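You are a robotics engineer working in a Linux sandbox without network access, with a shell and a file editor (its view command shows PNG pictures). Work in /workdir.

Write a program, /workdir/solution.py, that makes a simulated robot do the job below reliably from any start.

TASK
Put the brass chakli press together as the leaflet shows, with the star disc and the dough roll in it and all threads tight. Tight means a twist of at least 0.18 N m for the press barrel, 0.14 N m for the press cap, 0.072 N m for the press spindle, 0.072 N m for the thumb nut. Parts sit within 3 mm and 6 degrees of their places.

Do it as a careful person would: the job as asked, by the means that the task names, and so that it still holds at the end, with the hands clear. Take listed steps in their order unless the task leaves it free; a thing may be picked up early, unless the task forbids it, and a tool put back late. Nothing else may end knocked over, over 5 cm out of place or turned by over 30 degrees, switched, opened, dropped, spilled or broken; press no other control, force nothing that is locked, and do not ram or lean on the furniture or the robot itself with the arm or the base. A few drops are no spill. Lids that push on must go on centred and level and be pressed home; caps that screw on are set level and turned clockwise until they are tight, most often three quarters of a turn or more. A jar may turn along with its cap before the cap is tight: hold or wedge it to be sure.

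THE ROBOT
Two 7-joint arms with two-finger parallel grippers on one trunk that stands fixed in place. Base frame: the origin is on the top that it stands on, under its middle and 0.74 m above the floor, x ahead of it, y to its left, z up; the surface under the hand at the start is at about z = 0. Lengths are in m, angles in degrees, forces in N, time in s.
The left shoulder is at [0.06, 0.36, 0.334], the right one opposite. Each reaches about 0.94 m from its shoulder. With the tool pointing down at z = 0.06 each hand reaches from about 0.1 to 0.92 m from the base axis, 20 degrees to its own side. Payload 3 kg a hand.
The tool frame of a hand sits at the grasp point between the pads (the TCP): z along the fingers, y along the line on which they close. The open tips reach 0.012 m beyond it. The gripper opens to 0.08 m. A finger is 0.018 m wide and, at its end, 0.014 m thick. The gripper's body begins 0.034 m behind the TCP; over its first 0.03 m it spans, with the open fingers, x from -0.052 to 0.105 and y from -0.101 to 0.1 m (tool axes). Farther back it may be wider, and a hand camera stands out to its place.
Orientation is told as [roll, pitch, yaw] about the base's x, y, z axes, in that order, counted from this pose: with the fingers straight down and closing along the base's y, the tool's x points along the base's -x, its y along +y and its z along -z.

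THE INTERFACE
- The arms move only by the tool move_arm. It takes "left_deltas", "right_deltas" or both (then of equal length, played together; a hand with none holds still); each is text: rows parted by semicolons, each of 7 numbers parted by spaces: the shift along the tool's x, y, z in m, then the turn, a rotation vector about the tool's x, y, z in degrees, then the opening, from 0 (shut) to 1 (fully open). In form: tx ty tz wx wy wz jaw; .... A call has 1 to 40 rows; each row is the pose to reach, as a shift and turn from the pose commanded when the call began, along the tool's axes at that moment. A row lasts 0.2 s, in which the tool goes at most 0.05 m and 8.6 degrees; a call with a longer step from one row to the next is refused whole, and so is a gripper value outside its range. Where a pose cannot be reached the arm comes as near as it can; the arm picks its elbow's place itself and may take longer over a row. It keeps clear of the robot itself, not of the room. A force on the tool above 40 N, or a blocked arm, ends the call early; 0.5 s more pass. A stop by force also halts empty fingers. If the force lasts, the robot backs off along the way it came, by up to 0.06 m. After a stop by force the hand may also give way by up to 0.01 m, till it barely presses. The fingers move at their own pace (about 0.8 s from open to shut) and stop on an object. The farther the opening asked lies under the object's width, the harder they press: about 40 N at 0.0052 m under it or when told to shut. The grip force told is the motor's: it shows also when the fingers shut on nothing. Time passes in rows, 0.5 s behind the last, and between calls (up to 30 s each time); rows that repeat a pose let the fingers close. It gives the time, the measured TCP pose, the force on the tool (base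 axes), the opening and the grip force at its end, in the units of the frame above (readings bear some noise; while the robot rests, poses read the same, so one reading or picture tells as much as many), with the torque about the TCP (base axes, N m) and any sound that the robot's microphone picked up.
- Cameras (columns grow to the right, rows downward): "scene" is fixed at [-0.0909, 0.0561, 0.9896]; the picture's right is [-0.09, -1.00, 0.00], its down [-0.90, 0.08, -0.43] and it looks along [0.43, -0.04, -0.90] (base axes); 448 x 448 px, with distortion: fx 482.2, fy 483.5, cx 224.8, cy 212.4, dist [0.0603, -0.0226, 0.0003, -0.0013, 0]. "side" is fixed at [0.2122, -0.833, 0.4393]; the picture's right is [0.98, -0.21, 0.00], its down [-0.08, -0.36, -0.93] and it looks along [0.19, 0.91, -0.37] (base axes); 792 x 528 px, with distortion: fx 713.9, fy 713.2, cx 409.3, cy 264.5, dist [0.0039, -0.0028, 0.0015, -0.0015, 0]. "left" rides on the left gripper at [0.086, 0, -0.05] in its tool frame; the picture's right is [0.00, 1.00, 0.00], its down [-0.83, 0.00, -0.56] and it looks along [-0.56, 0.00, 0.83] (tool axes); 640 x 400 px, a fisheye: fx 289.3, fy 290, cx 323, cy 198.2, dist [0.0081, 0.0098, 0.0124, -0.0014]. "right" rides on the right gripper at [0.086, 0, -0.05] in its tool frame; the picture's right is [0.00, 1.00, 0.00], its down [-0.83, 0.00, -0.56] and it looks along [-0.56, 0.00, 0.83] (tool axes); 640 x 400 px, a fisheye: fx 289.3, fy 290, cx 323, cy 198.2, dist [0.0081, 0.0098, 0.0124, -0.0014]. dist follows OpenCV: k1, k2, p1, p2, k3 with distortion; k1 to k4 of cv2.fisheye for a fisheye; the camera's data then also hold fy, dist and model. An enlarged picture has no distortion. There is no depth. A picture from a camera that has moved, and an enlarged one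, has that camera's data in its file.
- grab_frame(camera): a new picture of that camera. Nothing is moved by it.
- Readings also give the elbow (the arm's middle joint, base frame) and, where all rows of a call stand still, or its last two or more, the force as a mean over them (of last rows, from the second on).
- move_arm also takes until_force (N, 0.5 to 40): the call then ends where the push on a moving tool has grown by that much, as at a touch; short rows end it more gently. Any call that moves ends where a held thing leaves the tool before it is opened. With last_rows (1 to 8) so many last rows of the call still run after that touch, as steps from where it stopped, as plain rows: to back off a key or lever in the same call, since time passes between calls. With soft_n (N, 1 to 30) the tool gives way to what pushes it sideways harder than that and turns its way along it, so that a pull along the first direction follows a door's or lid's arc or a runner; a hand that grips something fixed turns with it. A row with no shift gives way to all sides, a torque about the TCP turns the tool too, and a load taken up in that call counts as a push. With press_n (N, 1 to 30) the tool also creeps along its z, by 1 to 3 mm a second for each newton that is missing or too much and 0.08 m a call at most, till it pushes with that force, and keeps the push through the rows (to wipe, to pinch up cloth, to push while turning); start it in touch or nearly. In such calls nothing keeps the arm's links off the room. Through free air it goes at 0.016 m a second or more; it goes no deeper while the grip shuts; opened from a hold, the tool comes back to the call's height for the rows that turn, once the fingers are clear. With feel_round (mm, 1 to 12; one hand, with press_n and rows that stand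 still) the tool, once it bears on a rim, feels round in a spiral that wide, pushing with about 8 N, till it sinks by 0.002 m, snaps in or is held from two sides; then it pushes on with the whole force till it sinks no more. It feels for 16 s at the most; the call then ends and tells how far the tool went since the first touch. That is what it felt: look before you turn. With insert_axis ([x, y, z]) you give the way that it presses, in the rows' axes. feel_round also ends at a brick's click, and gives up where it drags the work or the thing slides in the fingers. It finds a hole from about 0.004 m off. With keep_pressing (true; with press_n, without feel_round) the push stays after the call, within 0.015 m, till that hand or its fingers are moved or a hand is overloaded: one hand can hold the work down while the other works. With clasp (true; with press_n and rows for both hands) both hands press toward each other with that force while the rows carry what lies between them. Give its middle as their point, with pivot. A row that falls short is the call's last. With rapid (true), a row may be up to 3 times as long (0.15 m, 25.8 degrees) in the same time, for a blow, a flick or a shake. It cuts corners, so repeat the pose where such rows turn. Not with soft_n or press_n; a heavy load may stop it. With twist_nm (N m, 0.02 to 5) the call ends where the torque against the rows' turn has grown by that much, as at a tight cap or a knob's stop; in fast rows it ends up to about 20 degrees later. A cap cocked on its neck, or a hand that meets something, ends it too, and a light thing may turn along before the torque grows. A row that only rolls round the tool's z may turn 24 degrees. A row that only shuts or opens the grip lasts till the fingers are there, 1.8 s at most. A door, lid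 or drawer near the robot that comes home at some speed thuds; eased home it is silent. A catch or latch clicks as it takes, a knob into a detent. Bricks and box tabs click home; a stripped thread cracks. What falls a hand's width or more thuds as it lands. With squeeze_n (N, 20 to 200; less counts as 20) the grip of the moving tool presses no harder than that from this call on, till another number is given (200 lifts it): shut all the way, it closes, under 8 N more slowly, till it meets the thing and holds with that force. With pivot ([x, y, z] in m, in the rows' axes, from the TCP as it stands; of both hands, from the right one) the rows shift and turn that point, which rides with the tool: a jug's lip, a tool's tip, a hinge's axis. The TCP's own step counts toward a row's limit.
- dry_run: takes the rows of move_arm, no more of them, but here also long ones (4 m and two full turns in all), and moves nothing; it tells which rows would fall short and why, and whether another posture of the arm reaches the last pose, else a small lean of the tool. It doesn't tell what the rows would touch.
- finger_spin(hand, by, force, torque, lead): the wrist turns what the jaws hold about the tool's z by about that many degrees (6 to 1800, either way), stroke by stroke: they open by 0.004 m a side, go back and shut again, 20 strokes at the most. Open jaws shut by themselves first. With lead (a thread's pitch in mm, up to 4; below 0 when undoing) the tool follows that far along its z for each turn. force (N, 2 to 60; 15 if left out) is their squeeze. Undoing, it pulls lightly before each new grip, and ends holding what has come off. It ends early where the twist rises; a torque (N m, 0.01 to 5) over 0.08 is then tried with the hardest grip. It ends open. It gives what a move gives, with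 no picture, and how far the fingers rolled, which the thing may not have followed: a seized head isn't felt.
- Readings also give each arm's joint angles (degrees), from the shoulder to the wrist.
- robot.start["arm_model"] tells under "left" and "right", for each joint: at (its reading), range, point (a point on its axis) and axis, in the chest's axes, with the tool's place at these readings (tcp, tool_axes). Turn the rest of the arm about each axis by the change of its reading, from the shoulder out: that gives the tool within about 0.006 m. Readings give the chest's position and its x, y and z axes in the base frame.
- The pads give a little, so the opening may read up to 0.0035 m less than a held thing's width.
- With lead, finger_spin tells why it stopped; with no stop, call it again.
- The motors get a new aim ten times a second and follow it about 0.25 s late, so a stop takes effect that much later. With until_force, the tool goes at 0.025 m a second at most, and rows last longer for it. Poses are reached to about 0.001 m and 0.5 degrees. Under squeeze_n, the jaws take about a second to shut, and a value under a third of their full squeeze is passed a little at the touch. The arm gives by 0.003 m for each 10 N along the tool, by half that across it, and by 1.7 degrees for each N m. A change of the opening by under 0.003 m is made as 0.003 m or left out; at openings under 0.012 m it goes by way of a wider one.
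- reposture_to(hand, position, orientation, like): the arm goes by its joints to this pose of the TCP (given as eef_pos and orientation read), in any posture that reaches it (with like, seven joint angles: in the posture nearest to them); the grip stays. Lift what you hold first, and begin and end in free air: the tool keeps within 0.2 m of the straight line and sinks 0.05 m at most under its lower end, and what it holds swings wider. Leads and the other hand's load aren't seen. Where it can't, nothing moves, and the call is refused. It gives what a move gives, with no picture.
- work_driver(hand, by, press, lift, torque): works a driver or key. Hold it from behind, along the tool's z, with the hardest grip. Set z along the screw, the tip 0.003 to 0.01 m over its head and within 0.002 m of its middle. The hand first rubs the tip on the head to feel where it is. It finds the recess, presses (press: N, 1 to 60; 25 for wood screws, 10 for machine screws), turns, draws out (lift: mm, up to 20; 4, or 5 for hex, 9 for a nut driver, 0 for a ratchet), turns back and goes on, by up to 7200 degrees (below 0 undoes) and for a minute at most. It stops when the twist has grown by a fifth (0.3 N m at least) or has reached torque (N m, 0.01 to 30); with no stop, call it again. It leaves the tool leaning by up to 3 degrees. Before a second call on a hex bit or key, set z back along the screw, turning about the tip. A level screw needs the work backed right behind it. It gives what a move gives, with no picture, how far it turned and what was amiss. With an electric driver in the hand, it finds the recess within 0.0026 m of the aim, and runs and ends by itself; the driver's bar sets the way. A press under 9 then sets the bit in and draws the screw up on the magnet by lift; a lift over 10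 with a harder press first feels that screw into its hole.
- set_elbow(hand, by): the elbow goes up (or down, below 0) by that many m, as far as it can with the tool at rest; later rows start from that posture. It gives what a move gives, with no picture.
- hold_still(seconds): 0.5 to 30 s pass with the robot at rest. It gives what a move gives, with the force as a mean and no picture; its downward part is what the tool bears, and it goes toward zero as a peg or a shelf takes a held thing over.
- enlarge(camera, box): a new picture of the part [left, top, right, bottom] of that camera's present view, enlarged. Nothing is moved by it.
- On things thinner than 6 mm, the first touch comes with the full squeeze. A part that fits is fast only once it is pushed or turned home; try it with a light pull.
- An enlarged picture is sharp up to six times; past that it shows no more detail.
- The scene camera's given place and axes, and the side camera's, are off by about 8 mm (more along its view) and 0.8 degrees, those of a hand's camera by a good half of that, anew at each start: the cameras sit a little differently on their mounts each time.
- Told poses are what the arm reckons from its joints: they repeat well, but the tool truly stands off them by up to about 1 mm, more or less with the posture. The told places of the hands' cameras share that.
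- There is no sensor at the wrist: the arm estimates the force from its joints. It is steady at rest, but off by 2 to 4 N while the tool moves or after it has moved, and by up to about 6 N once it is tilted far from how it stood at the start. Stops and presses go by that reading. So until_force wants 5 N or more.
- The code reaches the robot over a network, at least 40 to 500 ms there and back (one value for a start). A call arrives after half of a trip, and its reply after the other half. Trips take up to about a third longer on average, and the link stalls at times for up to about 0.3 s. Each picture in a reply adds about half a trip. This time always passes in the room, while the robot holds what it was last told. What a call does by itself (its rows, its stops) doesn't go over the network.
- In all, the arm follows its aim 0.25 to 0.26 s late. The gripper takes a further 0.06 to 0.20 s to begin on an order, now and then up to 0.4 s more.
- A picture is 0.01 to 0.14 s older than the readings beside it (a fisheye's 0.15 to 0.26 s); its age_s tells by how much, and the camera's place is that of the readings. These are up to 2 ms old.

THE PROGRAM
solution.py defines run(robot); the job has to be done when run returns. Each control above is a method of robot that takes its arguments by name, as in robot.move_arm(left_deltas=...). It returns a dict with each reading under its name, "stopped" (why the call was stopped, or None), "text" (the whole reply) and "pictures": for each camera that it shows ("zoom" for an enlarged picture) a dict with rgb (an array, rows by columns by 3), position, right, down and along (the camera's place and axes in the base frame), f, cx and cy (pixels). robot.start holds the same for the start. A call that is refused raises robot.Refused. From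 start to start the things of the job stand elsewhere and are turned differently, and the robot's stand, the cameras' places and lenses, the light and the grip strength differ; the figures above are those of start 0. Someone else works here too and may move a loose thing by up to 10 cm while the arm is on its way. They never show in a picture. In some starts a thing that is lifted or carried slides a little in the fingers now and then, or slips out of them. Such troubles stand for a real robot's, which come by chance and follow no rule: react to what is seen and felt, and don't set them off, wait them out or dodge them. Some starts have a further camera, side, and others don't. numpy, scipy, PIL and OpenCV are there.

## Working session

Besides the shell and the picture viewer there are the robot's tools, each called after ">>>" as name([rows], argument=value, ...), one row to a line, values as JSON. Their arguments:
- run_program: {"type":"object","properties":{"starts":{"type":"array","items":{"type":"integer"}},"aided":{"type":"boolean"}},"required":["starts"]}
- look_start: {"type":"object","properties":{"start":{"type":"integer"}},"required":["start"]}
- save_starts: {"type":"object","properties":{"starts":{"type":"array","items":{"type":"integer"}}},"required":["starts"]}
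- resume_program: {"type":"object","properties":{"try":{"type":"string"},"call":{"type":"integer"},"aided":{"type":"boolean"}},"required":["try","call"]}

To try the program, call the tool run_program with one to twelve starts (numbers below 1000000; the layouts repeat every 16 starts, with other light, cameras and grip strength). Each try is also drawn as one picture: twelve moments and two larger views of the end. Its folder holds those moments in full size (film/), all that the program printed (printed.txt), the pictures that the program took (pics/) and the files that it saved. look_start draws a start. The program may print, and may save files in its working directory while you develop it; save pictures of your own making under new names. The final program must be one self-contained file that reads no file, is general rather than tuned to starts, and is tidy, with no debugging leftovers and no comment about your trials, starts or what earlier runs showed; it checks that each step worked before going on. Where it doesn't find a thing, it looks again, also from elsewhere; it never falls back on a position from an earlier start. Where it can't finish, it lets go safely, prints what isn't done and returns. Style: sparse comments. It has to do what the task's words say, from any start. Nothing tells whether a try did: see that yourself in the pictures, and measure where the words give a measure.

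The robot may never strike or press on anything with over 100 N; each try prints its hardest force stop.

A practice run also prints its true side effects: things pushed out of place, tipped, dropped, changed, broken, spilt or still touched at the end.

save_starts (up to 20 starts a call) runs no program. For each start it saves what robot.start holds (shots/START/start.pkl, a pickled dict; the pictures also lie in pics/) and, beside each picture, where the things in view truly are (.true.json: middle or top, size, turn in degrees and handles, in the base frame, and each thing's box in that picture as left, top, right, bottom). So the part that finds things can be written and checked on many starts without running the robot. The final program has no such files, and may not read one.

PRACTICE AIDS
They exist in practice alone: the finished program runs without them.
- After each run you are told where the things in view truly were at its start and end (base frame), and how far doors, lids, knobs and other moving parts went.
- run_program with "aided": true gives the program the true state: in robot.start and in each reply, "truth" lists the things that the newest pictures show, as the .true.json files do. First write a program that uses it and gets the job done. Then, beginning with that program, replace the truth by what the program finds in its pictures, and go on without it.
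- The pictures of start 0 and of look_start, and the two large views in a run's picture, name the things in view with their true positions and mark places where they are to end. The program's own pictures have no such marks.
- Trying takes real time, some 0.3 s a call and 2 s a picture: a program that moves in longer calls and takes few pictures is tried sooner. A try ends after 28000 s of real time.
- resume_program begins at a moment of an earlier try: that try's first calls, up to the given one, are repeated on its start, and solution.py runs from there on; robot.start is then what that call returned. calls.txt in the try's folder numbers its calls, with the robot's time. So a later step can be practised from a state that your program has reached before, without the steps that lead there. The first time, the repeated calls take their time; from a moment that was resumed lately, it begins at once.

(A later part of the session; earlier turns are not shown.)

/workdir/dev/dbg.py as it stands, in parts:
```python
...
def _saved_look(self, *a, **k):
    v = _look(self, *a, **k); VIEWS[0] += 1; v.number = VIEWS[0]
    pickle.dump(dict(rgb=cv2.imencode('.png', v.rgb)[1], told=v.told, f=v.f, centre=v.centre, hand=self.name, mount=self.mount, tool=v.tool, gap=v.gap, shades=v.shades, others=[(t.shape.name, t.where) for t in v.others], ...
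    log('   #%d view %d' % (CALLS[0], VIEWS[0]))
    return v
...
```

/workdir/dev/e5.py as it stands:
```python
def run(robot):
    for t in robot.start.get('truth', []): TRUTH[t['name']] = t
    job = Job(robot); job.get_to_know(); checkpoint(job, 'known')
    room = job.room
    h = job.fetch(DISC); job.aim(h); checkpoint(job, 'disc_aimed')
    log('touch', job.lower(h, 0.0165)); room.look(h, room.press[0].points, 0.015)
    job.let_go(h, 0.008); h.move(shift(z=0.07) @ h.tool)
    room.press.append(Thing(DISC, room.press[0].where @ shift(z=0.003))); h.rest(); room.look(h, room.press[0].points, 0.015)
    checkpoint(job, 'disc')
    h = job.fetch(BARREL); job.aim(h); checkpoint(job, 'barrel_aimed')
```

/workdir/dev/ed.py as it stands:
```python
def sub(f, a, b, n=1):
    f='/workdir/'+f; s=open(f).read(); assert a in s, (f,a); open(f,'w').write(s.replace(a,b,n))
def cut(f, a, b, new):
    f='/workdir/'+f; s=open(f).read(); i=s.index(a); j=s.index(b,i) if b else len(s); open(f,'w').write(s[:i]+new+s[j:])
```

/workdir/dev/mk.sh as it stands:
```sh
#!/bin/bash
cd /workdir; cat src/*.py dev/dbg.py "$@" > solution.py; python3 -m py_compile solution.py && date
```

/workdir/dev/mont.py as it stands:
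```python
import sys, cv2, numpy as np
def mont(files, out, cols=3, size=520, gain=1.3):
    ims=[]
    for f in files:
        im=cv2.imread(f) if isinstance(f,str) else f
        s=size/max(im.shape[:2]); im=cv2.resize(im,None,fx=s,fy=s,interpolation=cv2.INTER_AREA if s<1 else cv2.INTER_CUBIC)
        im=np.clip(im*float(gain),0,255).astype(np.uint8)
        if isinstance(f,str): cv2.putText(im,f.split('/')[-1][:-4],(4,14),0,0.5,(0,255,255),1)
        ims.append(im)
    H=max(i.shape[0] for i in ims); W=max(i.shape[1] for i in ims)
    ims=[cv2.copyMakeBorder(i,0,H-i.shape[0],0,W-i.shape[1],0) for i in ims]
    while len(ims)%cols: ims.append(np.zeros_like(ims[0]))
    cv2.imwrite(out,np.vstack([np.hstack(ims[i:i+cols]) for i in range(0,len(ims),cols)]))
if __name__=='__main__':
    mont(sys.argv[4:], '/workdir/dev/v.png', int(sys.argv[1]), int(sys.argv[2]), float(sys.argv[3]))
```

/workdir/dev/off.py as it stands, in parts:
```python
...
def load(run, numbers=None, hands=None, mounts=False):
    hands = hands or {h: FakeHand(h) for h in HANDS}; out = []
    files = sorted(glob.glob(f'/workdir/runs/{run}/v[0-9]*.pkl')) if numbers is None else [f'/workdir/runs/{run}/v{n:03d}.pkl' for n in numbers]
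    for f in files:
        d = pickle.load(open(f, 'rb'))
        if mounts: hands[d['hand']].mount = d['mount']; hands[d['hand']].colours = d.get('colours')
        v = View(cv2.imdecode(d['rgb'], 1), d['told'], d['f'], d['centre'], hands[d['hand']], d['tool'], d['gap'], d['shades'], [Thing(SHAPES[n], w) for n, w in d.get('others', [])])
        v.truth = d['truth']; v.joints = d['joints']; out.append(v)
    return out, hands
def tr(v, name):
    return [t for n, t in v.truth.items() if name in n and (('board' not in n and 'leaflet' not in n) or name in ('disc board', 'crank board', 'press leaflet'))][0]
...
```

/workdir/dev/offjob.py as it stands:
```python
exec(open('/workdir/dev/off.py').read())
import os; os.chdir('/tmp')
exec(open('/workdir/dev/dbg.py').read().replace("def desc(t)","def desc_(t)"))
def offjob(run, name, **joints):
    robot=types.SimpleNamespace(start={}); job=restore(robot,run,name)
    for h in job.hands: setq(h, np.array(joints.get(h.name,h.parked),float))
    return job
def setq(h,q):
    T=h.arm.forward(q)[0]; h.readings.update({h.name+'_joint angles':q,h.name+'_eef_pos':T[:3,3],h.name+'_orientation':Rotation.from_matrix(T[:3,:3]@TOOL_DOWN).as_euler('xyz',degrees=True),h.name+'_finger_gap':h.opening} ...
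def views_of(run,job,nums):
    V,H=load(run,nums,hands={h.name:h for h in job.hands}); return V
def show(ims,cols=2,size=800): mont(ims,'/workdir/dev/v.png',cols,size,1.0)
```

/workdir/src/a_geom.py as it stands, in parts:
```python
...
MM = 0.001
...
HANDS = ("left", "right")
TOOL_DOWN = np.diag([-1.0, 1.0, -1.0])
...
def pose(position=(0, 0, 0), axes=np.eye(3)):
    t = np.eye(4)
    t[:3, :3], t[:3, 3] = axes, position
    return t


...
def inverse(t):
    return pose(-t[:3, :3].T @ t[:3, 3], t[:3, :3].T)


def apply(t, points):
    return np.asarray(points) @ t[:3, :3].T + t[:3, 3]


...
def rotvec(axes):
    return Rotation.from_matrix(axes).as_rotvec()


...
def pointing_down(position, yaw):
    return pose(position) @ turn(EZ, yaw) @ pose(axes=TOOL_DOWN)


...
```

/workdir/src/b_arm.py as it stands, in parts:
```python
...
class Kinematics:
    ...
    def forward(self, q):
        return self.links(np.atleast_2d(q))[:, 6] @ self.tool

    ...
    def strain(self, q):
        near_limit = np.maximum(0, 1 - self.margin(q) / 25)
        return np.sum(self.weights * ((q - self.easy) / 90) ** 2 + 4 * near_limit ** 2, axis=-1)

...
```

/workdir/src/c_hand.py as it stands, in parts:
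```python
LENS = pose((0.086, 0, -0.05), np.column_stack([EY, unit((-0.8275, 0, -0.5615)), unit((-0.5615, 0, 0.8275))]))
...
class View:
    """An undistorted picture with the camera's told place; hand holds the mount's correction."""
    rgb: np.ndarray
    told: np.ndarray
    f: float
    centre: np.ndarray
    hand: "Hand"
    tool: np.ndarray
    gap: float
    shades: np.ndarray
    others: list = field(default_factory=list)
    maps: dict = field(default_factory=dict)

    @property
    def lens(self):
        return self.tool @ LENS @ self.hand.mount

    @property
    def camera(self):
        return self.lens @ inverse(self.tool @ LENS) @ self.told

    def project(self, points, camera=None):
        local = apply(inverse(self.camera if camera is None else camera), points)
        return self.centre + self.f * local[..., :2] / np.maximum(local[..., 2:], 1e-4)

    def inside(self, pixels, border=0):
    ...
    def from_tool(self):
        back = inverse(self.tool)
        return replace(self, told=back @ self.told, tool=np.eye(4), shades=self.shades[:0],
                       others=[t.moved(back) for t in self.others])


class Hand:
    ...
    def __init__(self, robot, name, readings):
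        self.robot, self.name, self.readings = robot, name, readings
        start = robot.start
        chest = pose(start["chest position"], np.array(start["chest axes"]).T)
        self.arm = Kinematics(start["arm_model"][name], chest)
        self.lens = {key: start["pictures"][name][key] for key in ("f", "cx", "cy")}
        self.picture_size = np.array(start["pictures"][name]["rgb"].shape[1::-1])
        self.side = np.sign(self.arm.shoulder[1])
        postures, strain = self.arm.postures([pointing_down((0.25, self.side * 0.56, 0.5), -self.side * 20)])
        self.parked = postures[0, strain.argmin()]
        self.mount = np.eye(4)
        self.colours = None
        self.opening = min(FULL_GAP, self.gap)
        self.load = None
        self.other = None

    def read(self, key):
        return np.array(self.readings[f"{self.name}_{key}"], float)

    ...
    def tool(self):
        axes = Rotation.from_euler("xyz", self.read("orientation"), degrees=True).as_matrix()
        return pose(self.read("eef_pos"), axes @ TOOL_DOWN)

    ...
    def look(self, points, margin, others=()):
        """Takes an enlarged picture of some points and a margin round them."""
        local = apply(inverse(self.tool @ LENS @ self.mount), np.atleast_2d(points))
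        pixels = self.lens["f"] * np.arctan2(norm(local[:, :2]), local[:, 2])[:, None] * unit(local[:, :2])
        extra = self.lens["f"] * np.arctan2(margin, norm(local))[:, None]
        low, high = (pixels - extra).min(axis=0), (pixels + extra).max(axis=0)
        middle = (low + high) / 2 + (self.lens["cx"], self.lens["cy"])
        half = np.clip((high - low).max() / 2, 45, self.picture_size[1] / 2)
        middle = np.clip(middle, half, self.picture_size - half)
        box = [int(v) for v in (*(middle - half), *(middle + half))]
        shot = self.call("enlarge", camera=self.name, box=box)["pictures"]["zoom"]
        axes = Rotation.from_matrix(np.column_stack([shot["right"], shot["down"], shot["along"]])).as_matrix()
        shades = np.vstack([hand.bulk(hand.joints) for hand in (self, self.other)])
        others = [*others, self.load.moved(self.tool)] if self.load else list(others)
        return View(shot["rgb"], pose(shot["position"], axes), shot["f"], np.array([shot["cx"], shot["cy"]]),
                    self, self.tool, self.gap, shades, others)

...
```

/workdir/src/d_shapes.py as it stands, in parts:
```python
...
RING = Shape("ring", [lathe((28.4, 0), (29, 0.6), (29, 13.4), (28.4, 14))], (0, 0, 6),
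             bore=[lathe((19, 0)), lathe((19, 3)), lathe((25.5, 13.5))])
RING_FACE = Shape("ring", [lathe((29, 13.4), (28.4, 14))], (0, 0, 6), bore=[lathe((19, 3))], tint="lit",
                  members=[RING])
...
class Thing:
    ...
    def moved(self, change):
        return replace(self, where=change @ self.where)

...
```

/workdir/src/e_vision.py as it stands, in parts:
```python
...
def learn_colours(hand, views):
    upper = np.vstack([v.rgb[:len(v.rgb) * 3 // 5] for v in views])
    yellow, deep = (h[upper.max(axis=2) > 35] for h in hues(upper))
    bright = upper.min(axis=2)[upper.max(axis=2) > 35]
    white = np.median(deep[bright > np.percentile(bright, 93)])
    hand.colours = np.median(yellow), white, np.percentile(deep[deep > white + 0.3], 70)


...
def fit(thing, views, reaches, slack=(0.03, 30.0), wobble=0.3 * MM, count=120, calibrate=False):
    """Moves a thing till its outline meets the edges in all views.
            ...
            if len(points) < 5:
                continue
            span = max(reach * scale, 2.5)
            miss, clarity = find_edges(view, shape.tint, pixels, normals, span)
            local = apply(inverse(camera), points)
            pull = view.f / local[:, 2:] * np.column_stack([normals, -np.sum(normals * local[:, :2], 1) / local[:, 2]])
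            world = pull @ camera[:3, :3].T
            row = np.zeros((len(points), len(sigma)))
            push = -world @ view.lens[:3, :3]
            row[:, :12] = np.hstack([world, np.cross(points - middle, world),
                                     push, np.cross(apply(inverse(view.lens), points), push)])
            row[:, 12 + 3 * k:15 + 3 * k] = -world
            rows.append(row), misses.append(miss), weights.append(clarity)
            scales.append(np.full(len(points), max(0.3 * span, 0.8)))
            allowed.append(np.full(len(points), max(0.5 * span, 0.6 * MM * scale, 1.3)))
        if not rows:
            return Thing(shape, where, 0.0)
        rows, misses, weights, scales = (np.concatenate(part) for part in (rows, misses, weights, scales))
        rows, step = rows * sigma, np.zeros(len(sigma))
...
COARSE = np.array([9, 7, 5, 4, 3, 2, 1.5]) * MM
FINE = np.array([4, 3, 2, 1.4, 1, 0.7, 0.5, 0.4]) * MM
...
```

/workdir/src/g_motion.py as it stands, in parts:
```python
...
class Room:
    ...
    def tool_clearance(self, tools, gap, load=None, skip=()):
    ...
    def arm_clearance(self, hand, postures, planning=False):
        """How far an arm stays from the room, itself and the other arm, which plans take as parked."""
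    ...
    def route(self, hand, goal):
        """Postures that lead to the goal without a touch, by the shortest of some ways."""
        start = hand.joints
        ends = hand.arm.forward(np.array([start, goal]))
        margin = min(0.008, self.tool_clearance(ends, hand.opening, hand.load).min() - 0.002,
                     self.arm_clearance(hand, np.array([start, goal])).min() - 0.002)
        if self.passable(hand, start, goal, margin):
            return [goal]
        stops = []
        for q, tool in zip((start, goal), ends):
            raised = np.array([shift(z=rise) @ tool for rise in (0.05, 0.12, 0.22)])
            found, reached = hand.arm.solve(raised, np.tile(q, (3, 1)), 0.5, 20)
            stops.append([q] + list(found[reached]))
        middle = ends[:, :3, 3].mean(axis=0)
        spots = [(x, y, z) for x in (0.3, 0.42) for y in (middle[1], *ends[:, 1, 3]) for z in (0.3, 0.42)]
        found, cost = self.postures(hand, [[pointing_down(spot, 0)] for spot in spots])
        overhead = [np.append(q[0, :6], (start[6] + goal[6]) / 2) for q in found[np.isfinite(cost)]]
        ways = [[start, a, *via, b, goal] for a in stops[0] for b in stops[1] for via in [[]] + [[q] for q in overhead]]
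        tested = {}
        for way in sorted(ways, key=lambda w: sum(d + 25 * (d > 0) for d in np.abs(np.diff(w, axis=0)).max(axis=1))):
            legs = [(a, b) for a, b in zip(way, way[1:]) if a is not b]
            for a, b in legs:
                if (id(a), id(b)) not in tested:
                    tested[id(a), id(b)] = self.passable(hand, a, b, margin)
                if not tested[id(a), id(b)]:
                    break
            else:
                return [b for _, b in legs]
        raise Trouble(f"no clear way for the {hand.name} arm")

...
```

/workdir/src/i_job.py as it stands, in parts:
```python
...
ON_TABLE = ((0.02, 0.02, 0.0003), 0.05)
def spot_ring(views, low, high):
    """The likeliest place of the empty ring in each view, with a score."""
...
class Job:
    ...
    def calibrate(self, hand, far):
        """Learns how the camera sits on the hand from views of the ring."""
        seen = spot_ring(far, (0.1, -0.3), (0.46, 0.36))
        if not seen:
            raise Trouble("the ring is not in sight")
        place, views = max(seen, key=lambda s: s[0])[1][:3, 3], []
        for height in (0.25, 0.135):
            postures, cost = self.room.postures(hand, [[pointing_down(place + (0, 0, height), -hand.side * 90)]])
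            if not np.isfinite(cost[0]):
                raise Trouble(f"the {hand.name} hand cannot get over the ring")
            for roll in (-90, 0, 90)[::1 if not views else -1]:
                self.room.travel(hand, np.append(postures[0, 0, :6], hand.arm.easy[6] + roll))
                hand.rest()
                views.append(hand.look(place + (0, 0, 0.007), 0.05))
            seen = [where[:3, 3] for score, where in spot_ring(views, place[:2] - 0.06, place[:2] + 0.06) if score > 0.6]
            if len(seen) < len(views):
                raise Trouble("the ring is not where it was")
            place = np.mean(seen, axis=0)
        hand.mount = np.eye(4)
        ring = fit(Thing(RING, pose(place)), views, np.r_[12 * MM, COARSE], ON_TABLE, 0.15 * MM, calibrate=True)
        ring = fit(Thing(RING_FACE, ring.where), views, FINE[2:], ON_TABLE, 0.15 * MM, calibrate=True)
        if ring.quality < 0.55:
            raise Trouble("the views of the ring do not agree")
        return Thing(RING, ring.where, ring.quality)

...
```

```bash
cd /workdir && cat dev/t10.py; cat > dev/t12.py <<'EOF'
exec(open('/workdir/dev/off.py').read())
for run in ('008_start12','008_start9'):
    V,H=load(run)
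    for k,v in enumerate(V):
        d=inverse(v.tool@LENS)@v.told
        print(k+1, v.hand.name[0], np.round((v.told[:3,3]-(v.tool@LENS)[:3,3])*1000,1), np.round(np.degrees(rotvec(v.told[:3,:3]@(v.tool@LENS)[:3,:3].T)),2), v.centre, np.round(v.tool[:3,3],2), np.round(v.joints))
import pickle
for s in range(4):
    st=pickle.load(open(f'/workdir/shots/{s}/start.pkl','rb'))
    for h in HANDS:
        T=pose(st[h+'_eef_pos'],Rotation.from_euler('xyz',st[h+'_orientation'],degrees=True).as_matrix()@TOOL_DOWN)
        print(s,h,np.round((np.array(st['pictures'][h]['position'])-(T@LENS)[:3,3])*1000,1))
EOF
python3 dev/t12.py
```

```text
# calibration + stock on a run's first 24 views
exec(open('/workdir/dev/off.py').read())
NAMES={DISC:'star',SPARE:'disc',BARREL:'barrel',DOUGH:'dough',PISTON:'piston',CAP:'cap',SPINDLE:'spindle',CRANK:'crank',NUT:'nut'}
def known(r, verbose=True):
    V,H=load(r,range(1,25)); near=[]; wide=[]
    for k,h in enumerate(HANDS):
        S=V[12*k:12*k+6]; C=V[12*k+6:12*k+12]; near+=S[0::2]; wide+=S[1::2]
        learn_colours(H[h],S[0::2])
        t=Thing(RING,pose(np.mean([w[:3,3] for s,w in spot_ring(C,(0.1,-0.3),(0.46,0.36))],axis=0)))
        t=fit(t,C,np.r_[12*MM,COARSE],ON_TABLE,0.15*MM,calibrate=True)
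        t=fit(Thing(RING_FACE,t.where),C,FINE[2:],ON_TABLE,0.15*MM,calibrate=True)
        if verbose: print(desc(t),np.round(H[h].mount[:3,3]*1000,1),np.round(np.degrees(rotvec(H[h].mount[:3,:3])),2),'per view max',np.abs([np.round((fit(t,[v],FINE[3:],slack=(0.02,0.05),wobble=1e-6).middle-t.middle)*1000,1) for v in C]).max(0))
    return V,H,near,wide,Thing(RING,t.where)
if __name__=='__main__':
  for r in sys.argv[1:]:
    t0=time.time(); V,H,near,wide,ring=known(r)
    room=types.SimpleNamespace(press=[ring],things=[],stands=[]); room.leaflet,room.boards=find_furniture(wide)
    job=Job.__new__(Job); job.room=room; job.take_stock(near,LOOSE)
    lf=tr(V[-1],'press leaflet'); print(r,'leaflet q %.2f'%room.leaflet.quality,np.round((room.leaflet.middle-lf['centre'])[:2]*1000),round(heading(room.leaflet.where)-lf['yaw']-90),'boards',np.round([b.quality for b in room.boards],2),'missing',[s.name for s in LOOSE if s not in [t.shape for t in room.things]],'%.0fs'%(time.time()-t0))
    for t in room.things:
        T=min([x for n,x in V[-1].truth.items() if NAMES[t.shape] in n and 'board' not in n],key=lambda x:norm(x['centre']-t.middle))
        c=apply(t.where,(t.shape.points.max(0)+t.shape.points.min(0))/2)
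        print('  %-10s q %.2f err %s lean %.0f/%d'%(t.shape.name,t.quality,np.round((c-T['centre'])*1000),lean(t.where),T['tilt']))
1 l [0.4 2.2 0.6] [-0.04 -0.01 -0.13] [319.8 450.6] [0.35 0.34 0.39] [  1. -38.   0. 144.   3.  89. -63.]
2 l [0.4 2.2 0.6] [-0.04 -0.01 -0.13] [319.8 315.7] [0.35 0.34 0.39] [  1. -38.   0. 144.   3.  89. -63.]
3 l [0.4 1.6 0.2] [ 0.02  0.11 -0.16] [322.6 450.7] [0.42 0.19 0.39] [  18.  -24.   10.  133.   -5.   78. -124.]
4 l [0.4 1.6 0.2] [ 0.02  0.11 -0.16] [322.1 315.8] [0.42 0.19 0.39] [  18.  -24.   10.  133.   -5.   78. -124.]
5 l [0.3 1.5 0.6] [ 0.09  0.09 -0.1 ] [322.6 453. ] [0.25 0.08 0.38] [  49.  -41.   16.  150.  -14.   71. -149.]
6 l [0.3 1.5 0.6] [ 0.09  0.09 -0.1 ] [322.1 315.8] [0.25 0.08 0.38] [  49.  -41.   16.  150.  -14.   71. -149.]
7 l [0.5 1.5 0.5] [ 0.06  0.04 -0.17] [326.5 897.1] [0.29 0.03 0.25] [  39.  -20.   17.  152.    7.   47. -135.]
8 l [0.  1.8 0.4] [-0.04  0.02 -0.14] [326.5 897.1] [0.29 0.03 0.25] [ 39. -20.  17. 152.   8.  47. -45.]
9 l [0.2 1.7 0.5] [ 0.03 -0.02 -0.17] [333.2 902.7] [0.29 0.03 0.25] [ 39. -20.  17. 152.   7.  47.  45.]
10 l [0.3 1.4 0.3] [ 0.04 -0.07 -0.13] [324.4 512.2] [0.29 0.03 0.14] [ 37.  -2.  19. 157.   2.  26.  45.]
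11 l [0.4 1.6 0.4] [ 0.02  0.08 -0.11] [317.7 513.7] [0.28 0.03 0.14] [ 39.  -2.  16. 157.   2.  26. -45.]
12 l [0.2 1.5 0.4] [ 0.11  0.07 -0.14] [322.  511.6] [0.29 0.03 0.14] [  42.   -2.   14.  157.    1.   26. -134.]
13 r [-1.   0.2 -0. ] [ 0.12 -0.05 -0.14] [321.2 451.2] [ 0.35 -0.34  0.39] [  1. -38.   0. 144.   3.  89. -63.]
14 r [-1.   0.2 -0. ] [ 0.12 -0.05 -0.15] [319.8 315.7] [ 0.35 -0.34  0.39] [  1. -38.   0. 144.   3.  89. -63.]
15 r [-1.1  0.5 -0.2] [ 0.07  0.1  -0.15] [321.1 447.8] [ 0.42 -0.19  0.39] [  18.  -24.   10.  133.   -5.   78. -124.]
16 r [-1.1  0.6 -0.2] [ 0.07  0.1  -0.15] [319.8 315.7] [ 0.42 -0.19  0.39] [  18.  -24.   10.  133.   -5.   78. -124.]
17 r [-1.3  0.6 -0.1] [ 0.02  0.09 -0.11] [321.1 447.8] [ 0.25 -0.08  0.38] [  49.  -41.   16.  150.  -14.   70. -148.]
18 r [-1.3  0.6 -0.1] [ 0.02  0.09 -0.11] [322.1 315.8] [ 0.25 -0.08  0.38] [  49.  -41.   16.  150.  -14.   70. -148.]
19 r [-1.   0.7 -0.2] [ 0.09  0.05 -0.09] [326.5 908.6] [0.29 0.03 0.25] [  41.  -10.   19.  143.    4.   47. -135.]
20 r [-0.9  0.5 -0.3] [ 0.16 -0.02 -0.1 ] [326.9 902.7] [0.29 0.03 0.25] [ 37. -10.  22. 143.   6.  47. -46.]
21 r [-1.2  0.7 -0.4] [ 0.08 -0.08 -0.15] [319.8 908.6] [0.29 0.03 0.25] [ 36. -11.  24. 143.   6.  47.  44.]
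22 r [-0.9  0.6  0. ] [ 0.07 -0.08 -0.16] [326.8 511.6] [0.28 0.03 0.13] [ 35.   6.  24. 147.  -4.  28.  45.]
23 r [-1.3  0.4  0.1] [ 0.14  0.06 -0.14] [324.4 510.1] [0.28 0.03 0.13] [ 34.   6.  25. 147.  -5.  28. -44.]
24 r [-1.2  0.4  0.1] [ 0.04  0.09 -0.13] [322.2 509. ] [0.29 0.03 0.13] [  33.    6.   26.  147.   -6.   28. -134.]
25 r [-1.1  0.4 -0.2] [ 0.12  0.07 -0.1 ] [352.7 337.2] [0.36 0.25 0.09] [ 50.  41.  15.  96. -14.  45. -89.]
26 r [-1.   0.5  0. ] [ 0.16  0.01 -0.11] [356.8 333.2] [0.36 0.25 0.09] [66. 40. -2. 96.  2. 44.  2.]
27 r [-0.9  0.4 -0. ] [ 0.1   0.01 -0.14] [363.1 272.8] [0.36 0.25 0.08] [ 55.  42.  10.  96.  -9.  43. -51.]
28 r [-1.1  0.5  0.1] [ 0.13 -0.01 -0.13] [356.4 200.5] [0.28 0.03 0.08] [ 42.  15.  16. 146. -10.  20. -52.]
29 r [-1.1  0.8 -0.5] [ 0.03 -0.07 -0.11] [356.4 199.2] [0.28 0.03 0.08] [ 64.  14.  -3. 147.   3.  20.  58.]
30 r [-1.4  0.6 -0. ] [ 0.09 -0.08 -0.12] [351.1 136.2] [0.28 0.03 0.03] [ 66.  23.  -5. 145.   0.  11.  62.]
31 r [-1.   0.6 -0.1] [ 0.09  0.   -0.12] [346.9 427.6] [0.28 0.03 0.1 ] [ 68.  10.  -7. 148.  -2.  21.  63.]
32 r [-0.8  0.4  0.1] [ 0.1   0.04 -0.12] [318.2 397.7] [ 0.38 -0.12  0.13] [ 45.  -1.  -8. 156.  -0.  25. -43.]
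33 r [-1.3  0.2 -0.3] [ 0.04 -0.07 -0.14] [345.4 388.8] [ 0.38 -0.12  0.13] [ 42.  -0.  -5. 156.  -0.  24.  57.]
1 l [0.1 1.8 0.5] [-0.   -0.11 -0.04] [319.8 447.9] [0.35 0.34 0.39] [  1. -38.   0. 144.   3.  89. -63.]
2 l [0.1 1.8 0.5] [-0.   -0.11 -0.03] [319.8 315.7] [0.35 0.34 0.39] [  1. -38.   0. 144.   3.  89. -63.]
3 l [0.1 1.4 0.4] [-0.   -0.03 -0.11] [318.4 450.1] [0.42 0.19 0.39] [  17.  -24.   11.  133.   -5.   78. -124.]
4 l [0.1 1.3 0.4] [-0.   -0.03 -0.11] [319.8 315.7] [0.42 0.19 0.39] [  17.  -24.   11.  133.   -5.   78. -124.]
5 l [0.2 1.4 0.5] [ 0.14  0.   -0.03] [321.2 450.1] [0.25 0.08 0.38] [  49.  -41.   16.  150.  -14.   70. -148.]
6 l [0.1 1.4 0.5] [ 0.14 -0.   -0.04] [322.1 315.8] [0.25 0.08 0.38] [  49.  -41.   16.  150.  -14.   70. -148.]
7 l [0.3 1.6 0.4] [ 0.03  0.03 -0.07] [326.9 902.7] [0.29 0.03 0.25] [  38.  -20.   16.  152.    8.   47. -136.]
8 l [0.  1.9 0.4] [-0.03 -0.01 -0.08] [326.9 902.7] [0.29 0.03 0.25] [ 38. -20.  17. 152.   7.  47. -45.]
9 l [-0.3  1.5  0.4] [ 0.03 -0.14 -0.1 ] [319.8 903. ] [0.29 0.03 0.25] [ 39. -20.  16. 152.   8.  47.  44.]
10 l [-0.4  1.3  0.3] [ 0.1  -0.14 -0.1 ] [322.  513.7] [0.28 0.03 0.14] [ 37.  -3.  19. 157.   2.  26.  45.]
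11 l [-0.2  1.4  0.4] [ 0.01 -0.1  -0.07] [326.8 513.7] [0.28 0.03 0.14] [ 40.  -3.  16. 157.   1.  25. -44.]
12 l [0.1 1.3 0.5] [ 0.1   0.01 -0.1 ] [326.8 511.6] [0.28 0.03 0.13] [  43.   -3.   13.  157.    2.   25. -135.]
13 r [-1.1 -0.3 -0.2] [ 0.11 -0.08 -0.12] [319.8 450.6] [ 0.35 -0.34  0.39] [  1. -38.   0. 144.   3.  89. -63.]
14 r [-1.1 -0.2 -0.2] [ 0.11 -0.08 -0.11] [319.8 315.7] [ 0.35 -0.34  0.39] [  1. -38.   0. 144.   3.  89. -63.]
15 r [-0.8  0.4  0.2] [ 0.07 -0.01 -0.08] [324.  450.4] [ 0.42 -0.19  0.39] [  17.  -23.   10.  133.   -5.   78. -124.]
16 r [-0.8  0.4  0.2] [ 0.07 -0.01 -0.07] [324.4 315.8] [ 0.42 -0.19  0.39] [  17.  -23.   10.  133.   -5.   78. -124.]
17 r [-1.2  0.5  0.2] [-0.03 -0.   -0.06] [319.8 447.9] [ 0.25 -0.08  0.38] [  49.  -41.   16.  150.  -14.   70. -148.]
18 r [-1.2  0.5  0.2] [-0.03 -0.   -0.06] [319.8 315.7] [ 0.25 -0.08  0.38] [  49.  -41.   16.  150.  -14.   70. -148.]
19 r [-0.8  0.4  0.1] [ 0.05  0.   -0.05] [326.6 906. ] [0.29 0.02 0.25] [  41.  -12.   18.  144.    5.   47. -134.]
20 r [-1.1  0.1 -0.2] [ 0.13  0.03 -0.08] [312.8 902.7] [0.29 0.02 0.25] [ 39. -12.  20. 144.   5.  47. -45.]
21 r [-1.3  0.5  0.1] [ 0.08 -0.12 -0.13] [319.8 903. ] [0.29 0.02 0.25] [ 36. -12.  23. 144.   6.  47.  44.]
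22 r [-1.1  0.3  0.1] [ 0.06 -0.08 -0.05] [315.3 512.2] [0.28 0.03 0.14] [ 35.   5.  24. 147.  -5.  28.  46.]
23 r [-1.1  0.2  0.1] [ 0.15 -0.   -0.08] [322.2 509. ] [0.28 0.03 0.13] [ 35.   5.  25. 147.  -5.  28. -44.]
24 r [-0.8  0.6  0.2] [ 0.   -0.02 -0.1 ] [324.6 514.5] [0.28 0.03 0.13] [  35.    5.   25.  147.   -5.   28. -135.]
25 r [-0.9  0.1  0.2] [ 0.1  -0.02 -0.07] [283.4 364.8] [0.37 0.25 0.09] [ 51.  42.  14.  96. -14.  44. -89.]
26 r [-1.   0.4 -0.1] [ 0.13 -0.1  -0.09] [285.3 364.8] [0.36 0.25 0.09] [66. 41. -3. 96.  3. 44.  2.]
0 left [ 1.6 -0.2  0.4]
0 right [0.3 1.2 0.1]
1 left [-1.3 -0.6  0.5]
1 right [-0.  -1.   0.3]
2 left [-1.8 -0.2  0.6]
2 right [-0.7 -1.1  0.1]
3 left [-1.3  1.8  0.5]
3 right [-1.3 -0.6 -0.1]
```

```bash
cd /workdir && cat > dev/t12.py <<'EOF'
exec(open('/workdir/dev/off.py').read())
for r in ('008_start12','008_start9','007_start12'):
  for mode in ('told','tool'):
    V,H=load(r,range(1,25))
    if mode=='tool':
        for v in V: v.told=v.tool@LENS
    for k,h in enumerate(HANDS):
        S=V[12*k:12*k+6]; C=V[12*k+6:12*k+12]
        learn_colours(H[h],S[0::2])
        t=Thing(RING,pose(np.mean([w[:3,3] for s,w in spot_ring(C,(0.1,-0.3),(0.46,0.36))],axis=0)))
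        t=fit(t,C,np.r_[12*MM,COARSE],ON_TABLE,0.15*MM,calibrate=True)
        t=fit(Thing(RING_FACE,t.where),C,FINE[2:],ON_TABLE,0.15*MM,calibrate=True)
        per=np.array([(fit(t,[v],FINE[3:],slack=((0.02,0.02,1e-6),0.05),wobble=1e-6).middle-t.middle)[:2]*1000 for v in C])
        print(r,mode,h,'q %.2f'%t.quality,'err',np.round((t.where[:2,3]-tr(V[-1],'ring')['centre'][:2])*1000,2),np.round(H[h].mount[:3,3]*1000,1),np.round(np.degrees(rotvec(H[h].mount[:3,:3])),2),'rms',np.round(np.sqrt((per**2).mean()),2), np.round(per.ravel(),1))
print(tr(V[-1],'ring'))
EOF
python3 dev/t12.py
```

```text
008_start12 told left q 0.92 err [0.2  2.42] [1.5 0.1 2.3] [ 0.1   0.1  -0.43] rms 0.09 [-0.  -0.  -0.1  0.2  0.   0.1  0.1 -0.1  0.  -0.   0.  -0.1]
008_start12 told right q 0.97 err [-1.38  1.62] [  2.3   0.7 -11.7] [-0.23  0.79 -1.04] rms 0.1 [-0.   0.1  0.1  0.1 -0.1  0.2  0.1 -0.1 -0.1 -0.1 -0.1 -0.1]
008_start12 tool left q 0.92 err [-0.    0.67] [1.4 0.7 1.9] [ 0.14  0.05 -0.37] rms 0.12 [-0.1  0.   0.1  0.3  0.  -0.   0.  -0.  -0.1 -0.2  0.1 -0. ]
008_start12 tool right q 0.97 err [-0.3   0.84] [  5.6   1.4 -11.7] [-0.17 -0.4   0.55] rms 0.06 [-0.1 -0.1 -0.  -0.1  0.  -0.  -0.1  0.1  0.1  0.   0.   0. ]
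008_start9 told left q 0.95 err [-0.03  2.37] [1.3 1.1 2. ] [-0.56  1.07 -1.37] rms 0.07 [-0.   0.1  0.1  0.1  0.  -0.  -0.  -0.  -0.  -0.1 -0.1 -0. ]
008_start9 told right q 0.99 err [-0.64  0.92] [-6.6  5.2 -8.7] [-0.1   0.52 -0.46] rms 0.08 [ 0.   0.1 -0.1 -0.1  0.1  0.   0.  -0.1 -0.1  0.   0.1  0.1]
008_start9 tool left q 0.95 err [-0.18  0.76] [2.6 1.3 1.7] [-0.59  0.55 -0.65] rms 0.07 [-0.   0.1  0.1  0.  -0.1 -0.   0.1 -0.  -0.1 -0.  -0.  -0. ]
008_start9 tool right q 0.99 err [0.24 0.27] [-6.   5.1 -8.9] [-0.15  0.24  0.04] rms 0.06 [-0.  -0.1  0.2 -0.  -0.   0.1 -0.   0.   0.  -0.  -0.   0. ]
007_start12 told left q 0.93 err [0.14 2.4 ] [ 1.5 -0.2  2.6] [ 0.02  0.09 -0.35] rms 0.13 [-0.   0.1 -0.1  0.  -0.2  0.2  0.1 -0.1  0.1 -0.2  0.2 -0. ]
007_start12 told right q 0.98 err [-1.43  1.71] [  3.9   1.  -11.8] [-0.2   0.27 -0.46] rms 0.1 [-0.  -0.   0.2 -0.1  0.1  0.2 -0.1 -0.  -0.1 -0.  -0.1  0.1]
007_start12 tool left q 0.93 err [-0.16  0.73] [1.  0.2 2. ] [ 0.08  0.22 -0.64] rms 0.17 [-0.2 -0.1 -0.1  0.1 -0.3  0.   0.3 -0.   0.  -0.1  0.3  0. ]
007_start12 tool right q 0.97 err [-0.28  0.93] [  2.3   0.6 -11.6] [-0.31  0.74 -1.06] rms 0.1 [ 0.   0.1  0.   0.2 -0.2  0.1  0.1 -0.1  0.  -0.1  0.  -0.2]
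{'name': 'press ring', 'centre': [0.285, 0.03, 0.007], 'size': [0.058, 0.058, 0.014], 'yaw': -90.0, 'tilt': 0, 'foot_top_z': [0.0, 0.014]}
```

```bash
cd /workdir && cat > /tmp/p.py <<'EOF'
exec(open('/workdir/dev/ed.py').read())
sub('src/c_hand.py','''    """An undistorted picture with the camera's told place; hand holds the mount's correction."""
    rgb: np.ndarray
    told: np.ndarray
''','''    """An undistorted picture with the tool's pose; the hand knows how its camera sits."""
    rgb: np.ndarray
''')
cut('src/c_hand.py','''    @property
    def lens(self):''','''    def project''','''    @property
    def camera(self):
        return self.tool @ LENS @ self.hand.mount

''')
sub('src/c_hand.py','''        return replace(self, told=back @ self.told, tool=np.eye(4), shades=self.shades[:0],
                       others=[t.moved(back) for t in self.others])''','''        return replace(self, tool=np.eye(4), shades=self.shades[:0], others=[t.moved(back) for t in self.others])''')
sub('src/c_hand.py','''        axes = Rotation.from_matrix(np.column_stack([shot["right"], shot["down"], shot["along"]])).as_matrix()
''','')
sub('src/c_hand.py','''        return View(shot["rgb"], pose(shot["position"], axes), shot["f"], np.array([shot["cx"], shot["cy"]]),
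                    self, self.tool, self.gap, shades, others)''','''        return View(shot["rgb"], shot["f"], np.array([shot["cx"], shot["cy"]]), self, self.tool, self.gap, shades, others)''')
sub('src/e_vision.py','push = -world @ view.lens[:3, :3]','push = -world @ camera[:3, :3]')
sub('src/e_vision.py','np.cross(apply(inverse(view.lens), points), push)','np.cross(local, push)')
sub('src/g_motion.py','''        ways = [[start''','''        overhead += [hand.parked + (swing, 0, 0, 0, 0, 0, 0) for swing in (35, 70)]
        ways = [[start''')
sub('src/i_job.py','''        for height in (0.25, 0.135):
            postures, cost = self.room.postures(hand, [[pointing_down(place + (0, 0, height), -hand.side * 90)]])''','''        for offset in ((0.03, hand.side * 0.07, 0.24), (0, 0, 0.125)):
            postures, cost = self.room.postures(hand, [[pointing_down(place + offset, -hand.side * 90)]])''')
sub('dev/dbg.py','told=v.told, ','')
sub('dev/off.py',"d['told'], ",'')
EOF
python3 /tmp/p.py; cat > dev/t12.py <<'EOF'
exec(open('/workdir/dev/offjob.py').read())
job=offjob('008_start12','disc',right=[42,0,-5,156,0,24,57]); R=job.hands[1]; room=job.room; R.opening=0.08
print(room.route(R,R.parked)); print(job.hands[0].arm.forward(job.hands[0].parked+(35,0,0,0,0,0,0))[0,:3,3], R.arm.forward(R.parked+(35,0,0,0,0,0,0))[0,:3,3])
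EOF
python3 dev/t12.py; dev/mk.sh dev/e5.py
```

```text
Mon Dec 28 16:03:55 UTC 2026Traceback (most recent call last):
  File "/workdir/dev/t12.py", line 3, in <module>
    print(room.route(R,R.parked)); print(job.hands[0].arm.forward(job.hands[0].parked+(35,0,0,0,0,0,0))[0,:3,3], R.arm.forward(R.parked+(35,0,0,0,0,0,0))[0,:3,3])
          ~~~~~~~~~~^^^^^^^^^^^^
  File "/workdir/src/g_motion.py", line 137, in route
    raise Trouble(f"no clear way for the {hand.name} arm")
Trouble: no clear way for the right arm
```

```bash
cd /workdir && cat > dev/t12.py <<'EOF'
exec(open('/workdir/dev/offjob.py').read())
job=offjob('008_start12','disc',right=[42,0,-5,156,0,24,57]); R=job.hands[1]; room=job.room; R.opening=0.08
for h in job.hands:
  Q=np.array([h.parked+(s,0,0,0,0,0,0) for s in range(-10,80,10)])
  print(h.arm.forward(Q)[:,:3,3].T, room.tool_clearance(h.arm.forward(Q),0.08), room.arm_clearance(h,Q))
  for p,y in (((0.25,0.56,0.5),20),((0.22,0.5,0.52),20),((0.26,0.45,0.54),0),((0.15,0.6,0.5),-45)):
    q,s=h.arm.postures([pointing_down(np.array(p)*(1,h.side,1),-h.side*y)]); print(p,np.round(q[0,s.argmin()]),s.min())
EOF
python3 dev/t12.py; python3 - <<'EOF'
import json,glob
for s in range(16):
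    for f in glob.glob(f'/workdir/shots/{s}/pics/*.true.json')+glob.glob(f'/workdir/shots/{s}/*.true.json'):
        d=json.load(open(f)); d=d if isinstance(d,list) else d.get('things',d)
        for t in d:
            if not any(k in t['name'] for k in ('press','disc','dough','crank','nut','piston')): print(s,t['name'],t.get('centre'),t.get('size'))
EOF
```

```text
[[0.2124 0.25   0.2819 0.307  0.3245 0.3341 0.3353 0.3281 0.3128]
 [0.59   0.56   0.5239 0.4828 0.438  0.3908 0.3427 0.2951 0.2495]
 [0.5    0.5    0.5    0.5    0.5    0.5    0.5    0.5    0.5   ]] [ 0.0942  0.0524  0.018  -0.0039  0.0351  0.0674  0.0949  0.1383  0.1825] [0.1137 0.08   0.0482 0.0231 0.062  0.08   0.0691 0.1059 0.111 ]
(0.25, 0.56, 0.5) [-30. -51.  -9. 136.  -7.  94. -57.] 0.39059131940226954
(0.22, 0.5, 0.52) [-26. -61.  -7. 137.  -6. 103. -51.] 0.503102597064994
(0.26, 0.45, 0.54) [-17. -57.  -3. 133.  -3. 104. -19.] 0.4574469116913647
(0.15, 0.6, 0.5) [-46. -56. -13. 138. -11.  97. -10.] 0.5558907031681873
[[ 0.2124  0.25    0.2818  0.3069  0.3245  0.334   0.3353  0.3281  0.3128]
 [-0.59   -0.56   -0.524  -0.4829 -0.4382 -0.3911 -0.343  -0.2954 -0.2499]
 [ 0.5     0.5     0.5     0.5     0.5     0.5     0.5     0.5     0.5   ]] [ 0.0941  0.0524  0.018  -0.0038  0.0349  0.0675  0.0946  0.138   0.1821] [0.1137 0.08   0.0481 0.0231 0.0618 0.0799 0.0688 0.1056 0.1109]
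(0.25, 0.56, 0.5) [-30. -51.  -9. 136.  -7.  94. -57.] 0.3912330825606013
(0.22, 0.5, 0.52) [-26. -61.  -7. 137.  -6. 103. -51.] 0.5037795198942796
(0.26, 0.45, 0.54) [-17. -57.  -3. 133.  -3. 104. -19.] 0.4580757786302178
(0.15, 0.6, 0.5) [-46. -56. -13. 138. -11.  97. -10.] 0.5567227476416017
1 checked cloth [0.521, 0.595, 0.018] None
1 checked cloth [0.521, 0.595, 0.018] None
1 checked cloth [0.521, 0.595, 0.018] None
1 checked cloth [0.521, 0.595, 0.018] None
4 checked cloth [0.521, 0.495, 0.018] None
4 checked cloth [0.521, 0.495, 0.018] None
4 checked cloth [0.521, 0.495, 0.018] None
4 checked cloth [0.521, 0.495, 0.018] None
5 checked cloth [0.521, 0.495, 0.018] None
5 checked cloth [0.521, 0.495, 0.018] None
5 checked cloth [0.521, 0.495, 0.018] None
5 checked cloth [0.521, 0.495, 0.018] None
6 checked cloth [0.471, 0.545, 0.018] None
6 checked cloth [0.471, 0.545, 0.018] None
6 checked cloth [0.471, 0.545, 0.018] None
6 checked cloth [0.471, 0.545, 0.018] None
8 spice tin leaflet [0.529, -0.94, 0.343] [0.42, 0.193, 0.265]
8 spice tin leaflet [0.529, -0.94, 0.343] [0.42, 0.193, 0.265]
8 spice tin leaflet [0.529, -0.94, 0.343] [0.42, 0.193, 0.265]
8 spice tin leaflet [0.529, -0.94, 0.343] [0.42, 0.193, 0.265]
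9 checked cloth [0.521, 0.495, 0.018] None
9 checked cloth [0.521, 0.495, 0.018] None
9 checked cloth [0.521, 0.495, 0.018] None
9 checked cloth [0.521, 0.495, 0.018] None
15 checked cloth [0.521, 0.495, 0.018] None
15 checked cloth [0.521, 0.495, 0.018] None
15 checked cloth [0.521, 0.495, 0.018] None
15 checked cloth [0.521, 0.495, 0.018] None
```

```bash
cd /workdir && cat > /tmp/p.py <<'EOF'
exec(open('/workdir/dev/ed.py').read())
sub('src/c_hand.py','pointing_down((0.25, self.side * 0.56, 0.5), -self.side * 20)','pointing_down((0.24, self.side * 0.48, 0.53), 0)')
sub('src/c_hand.py','self.parked = postures[0, strain.argmin()]','self.parked = np.append(postures[0, strain.argmin(), :6], self.arm.easy[6])')
sub('src/g_motion.py','for swing in (35, 70)]','for swing in (30, 60)]')
EOF
python3 /tmp/p.py; dev/mk.sh dev/e5.py
```

```text
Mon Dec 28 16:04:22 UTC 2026
```

>>> run_program(starts=[12], aided=true)

```text
start 12: the program crashed; ended at 180 s after 124 calls; force stops 0; side effects: none; picture: runs/009_start12/film.png
truly, at the start (base frame, m): press ring middle [0.285, 0.03, 0.007], turned -90.0 degrees; star disc middle [0.365, 0.245, 0.023], turned -90.0 degrees; dough roll middle [0.279, 0.235, 0.033], turned 11.0 degrees; press piston middle [0.229, 0.332, 0.025], turned -54.0 degrees; press crank middle [0.401, -0.197, 0.03], turned 25.0 degrees; press barrel middle [0.387, -0.121, 0.033], turned 62.0 degrees; press cap middle [0.245, -0.13, 0.022], turned 158.0 degrees; press spindle middle [0.36, -0.25, 0.059], turned 90.0 degrees; thumb nut middle [0.228, -0.23, 0.017], turned -64.0 degrees; chakli press leaflet middle [0.581, 0.002, 0.133], turned -91.0 degrees; sieve disc middle [0.365, 0.175, 0.023], turned -90.0 degrees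; white crank board middle [0.305, -0.185, 0.022], turned -90.0 degrees; ribbon disc middle [0.365, 0.315, 0.023], turned -90.0 degrees; white disc board middle [0.305, 0.245, 0.011], turned -90.0 degrees
truly, at the end (base frame, m): press ring middle [0.285, 0.03, 0.007], turned -90.0 degrees; star disc middle [0.286, 0.03, 0.004], turned 165.0 degrees; dough roll middle [0.279, 0.235, 0.033], turned 11.0 degrees; press piston middle [0.229, 0.332, 0.025], turned -54.0 degrees; press crank middle [0.401, -0.197, 0.03], turned 25.0 degrees; press barrel middle [0.39, -0.123, 0.033], turned -39.0 degrees; press cap middle [0.245, -0.13, 0.022], turned 158.0 degrees; press spindle middle [0.361, -0.25, 0.059], turned 90.0 degrees; thumb nut middle [0.228, -0.23, 0.017], turned -64.0 degrees; white crank board middle [0.305, -0.185, 0.022], turned -90.0 degrees; chakli press leaflet middle [0.581, 0.002, 0.133], turned -91.0 degrees; sieve disc middle [0.365, 0.175, 0.023], turned -90.0 degrees; white disc board middle [0.305, 0.245, 0.011], turned -90.0 degrees
CHECKPOINT known call 67 t 97.2
CHECKPOINT disc_aimed call 92 t 130.6
CHECKPOINT disc call 99 t 138.1
Traceback (most recent call last):
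  File "solution.py", line 1583, in run
    h = job.fetch(BARREL); job.aim(h); checkpoint(job, 'barrel_aimed')
  File "solution.py", line 1560, in g
    try: r = f(self, *a, **k)
             ~^^^^^^^^^^^^^^^
  File "solution.py", line 1437, in fetch
    self.pick_up(thing, pick, views)
    ~~~~~~~~~~~~^^^^^^^^^^^^^^^^^^^^
  File "solution.py", line 1560, in g
    try: r = f(self, *a, **k)
             ~^^^^^^^^^^^^^^^
  File "solution.py", line 1388, in pick_up
    raise Trouble(f"the hand met something on its way to the {shape.name}")
<run_path>.Trouble: the hand met something on its way to the barrel
```

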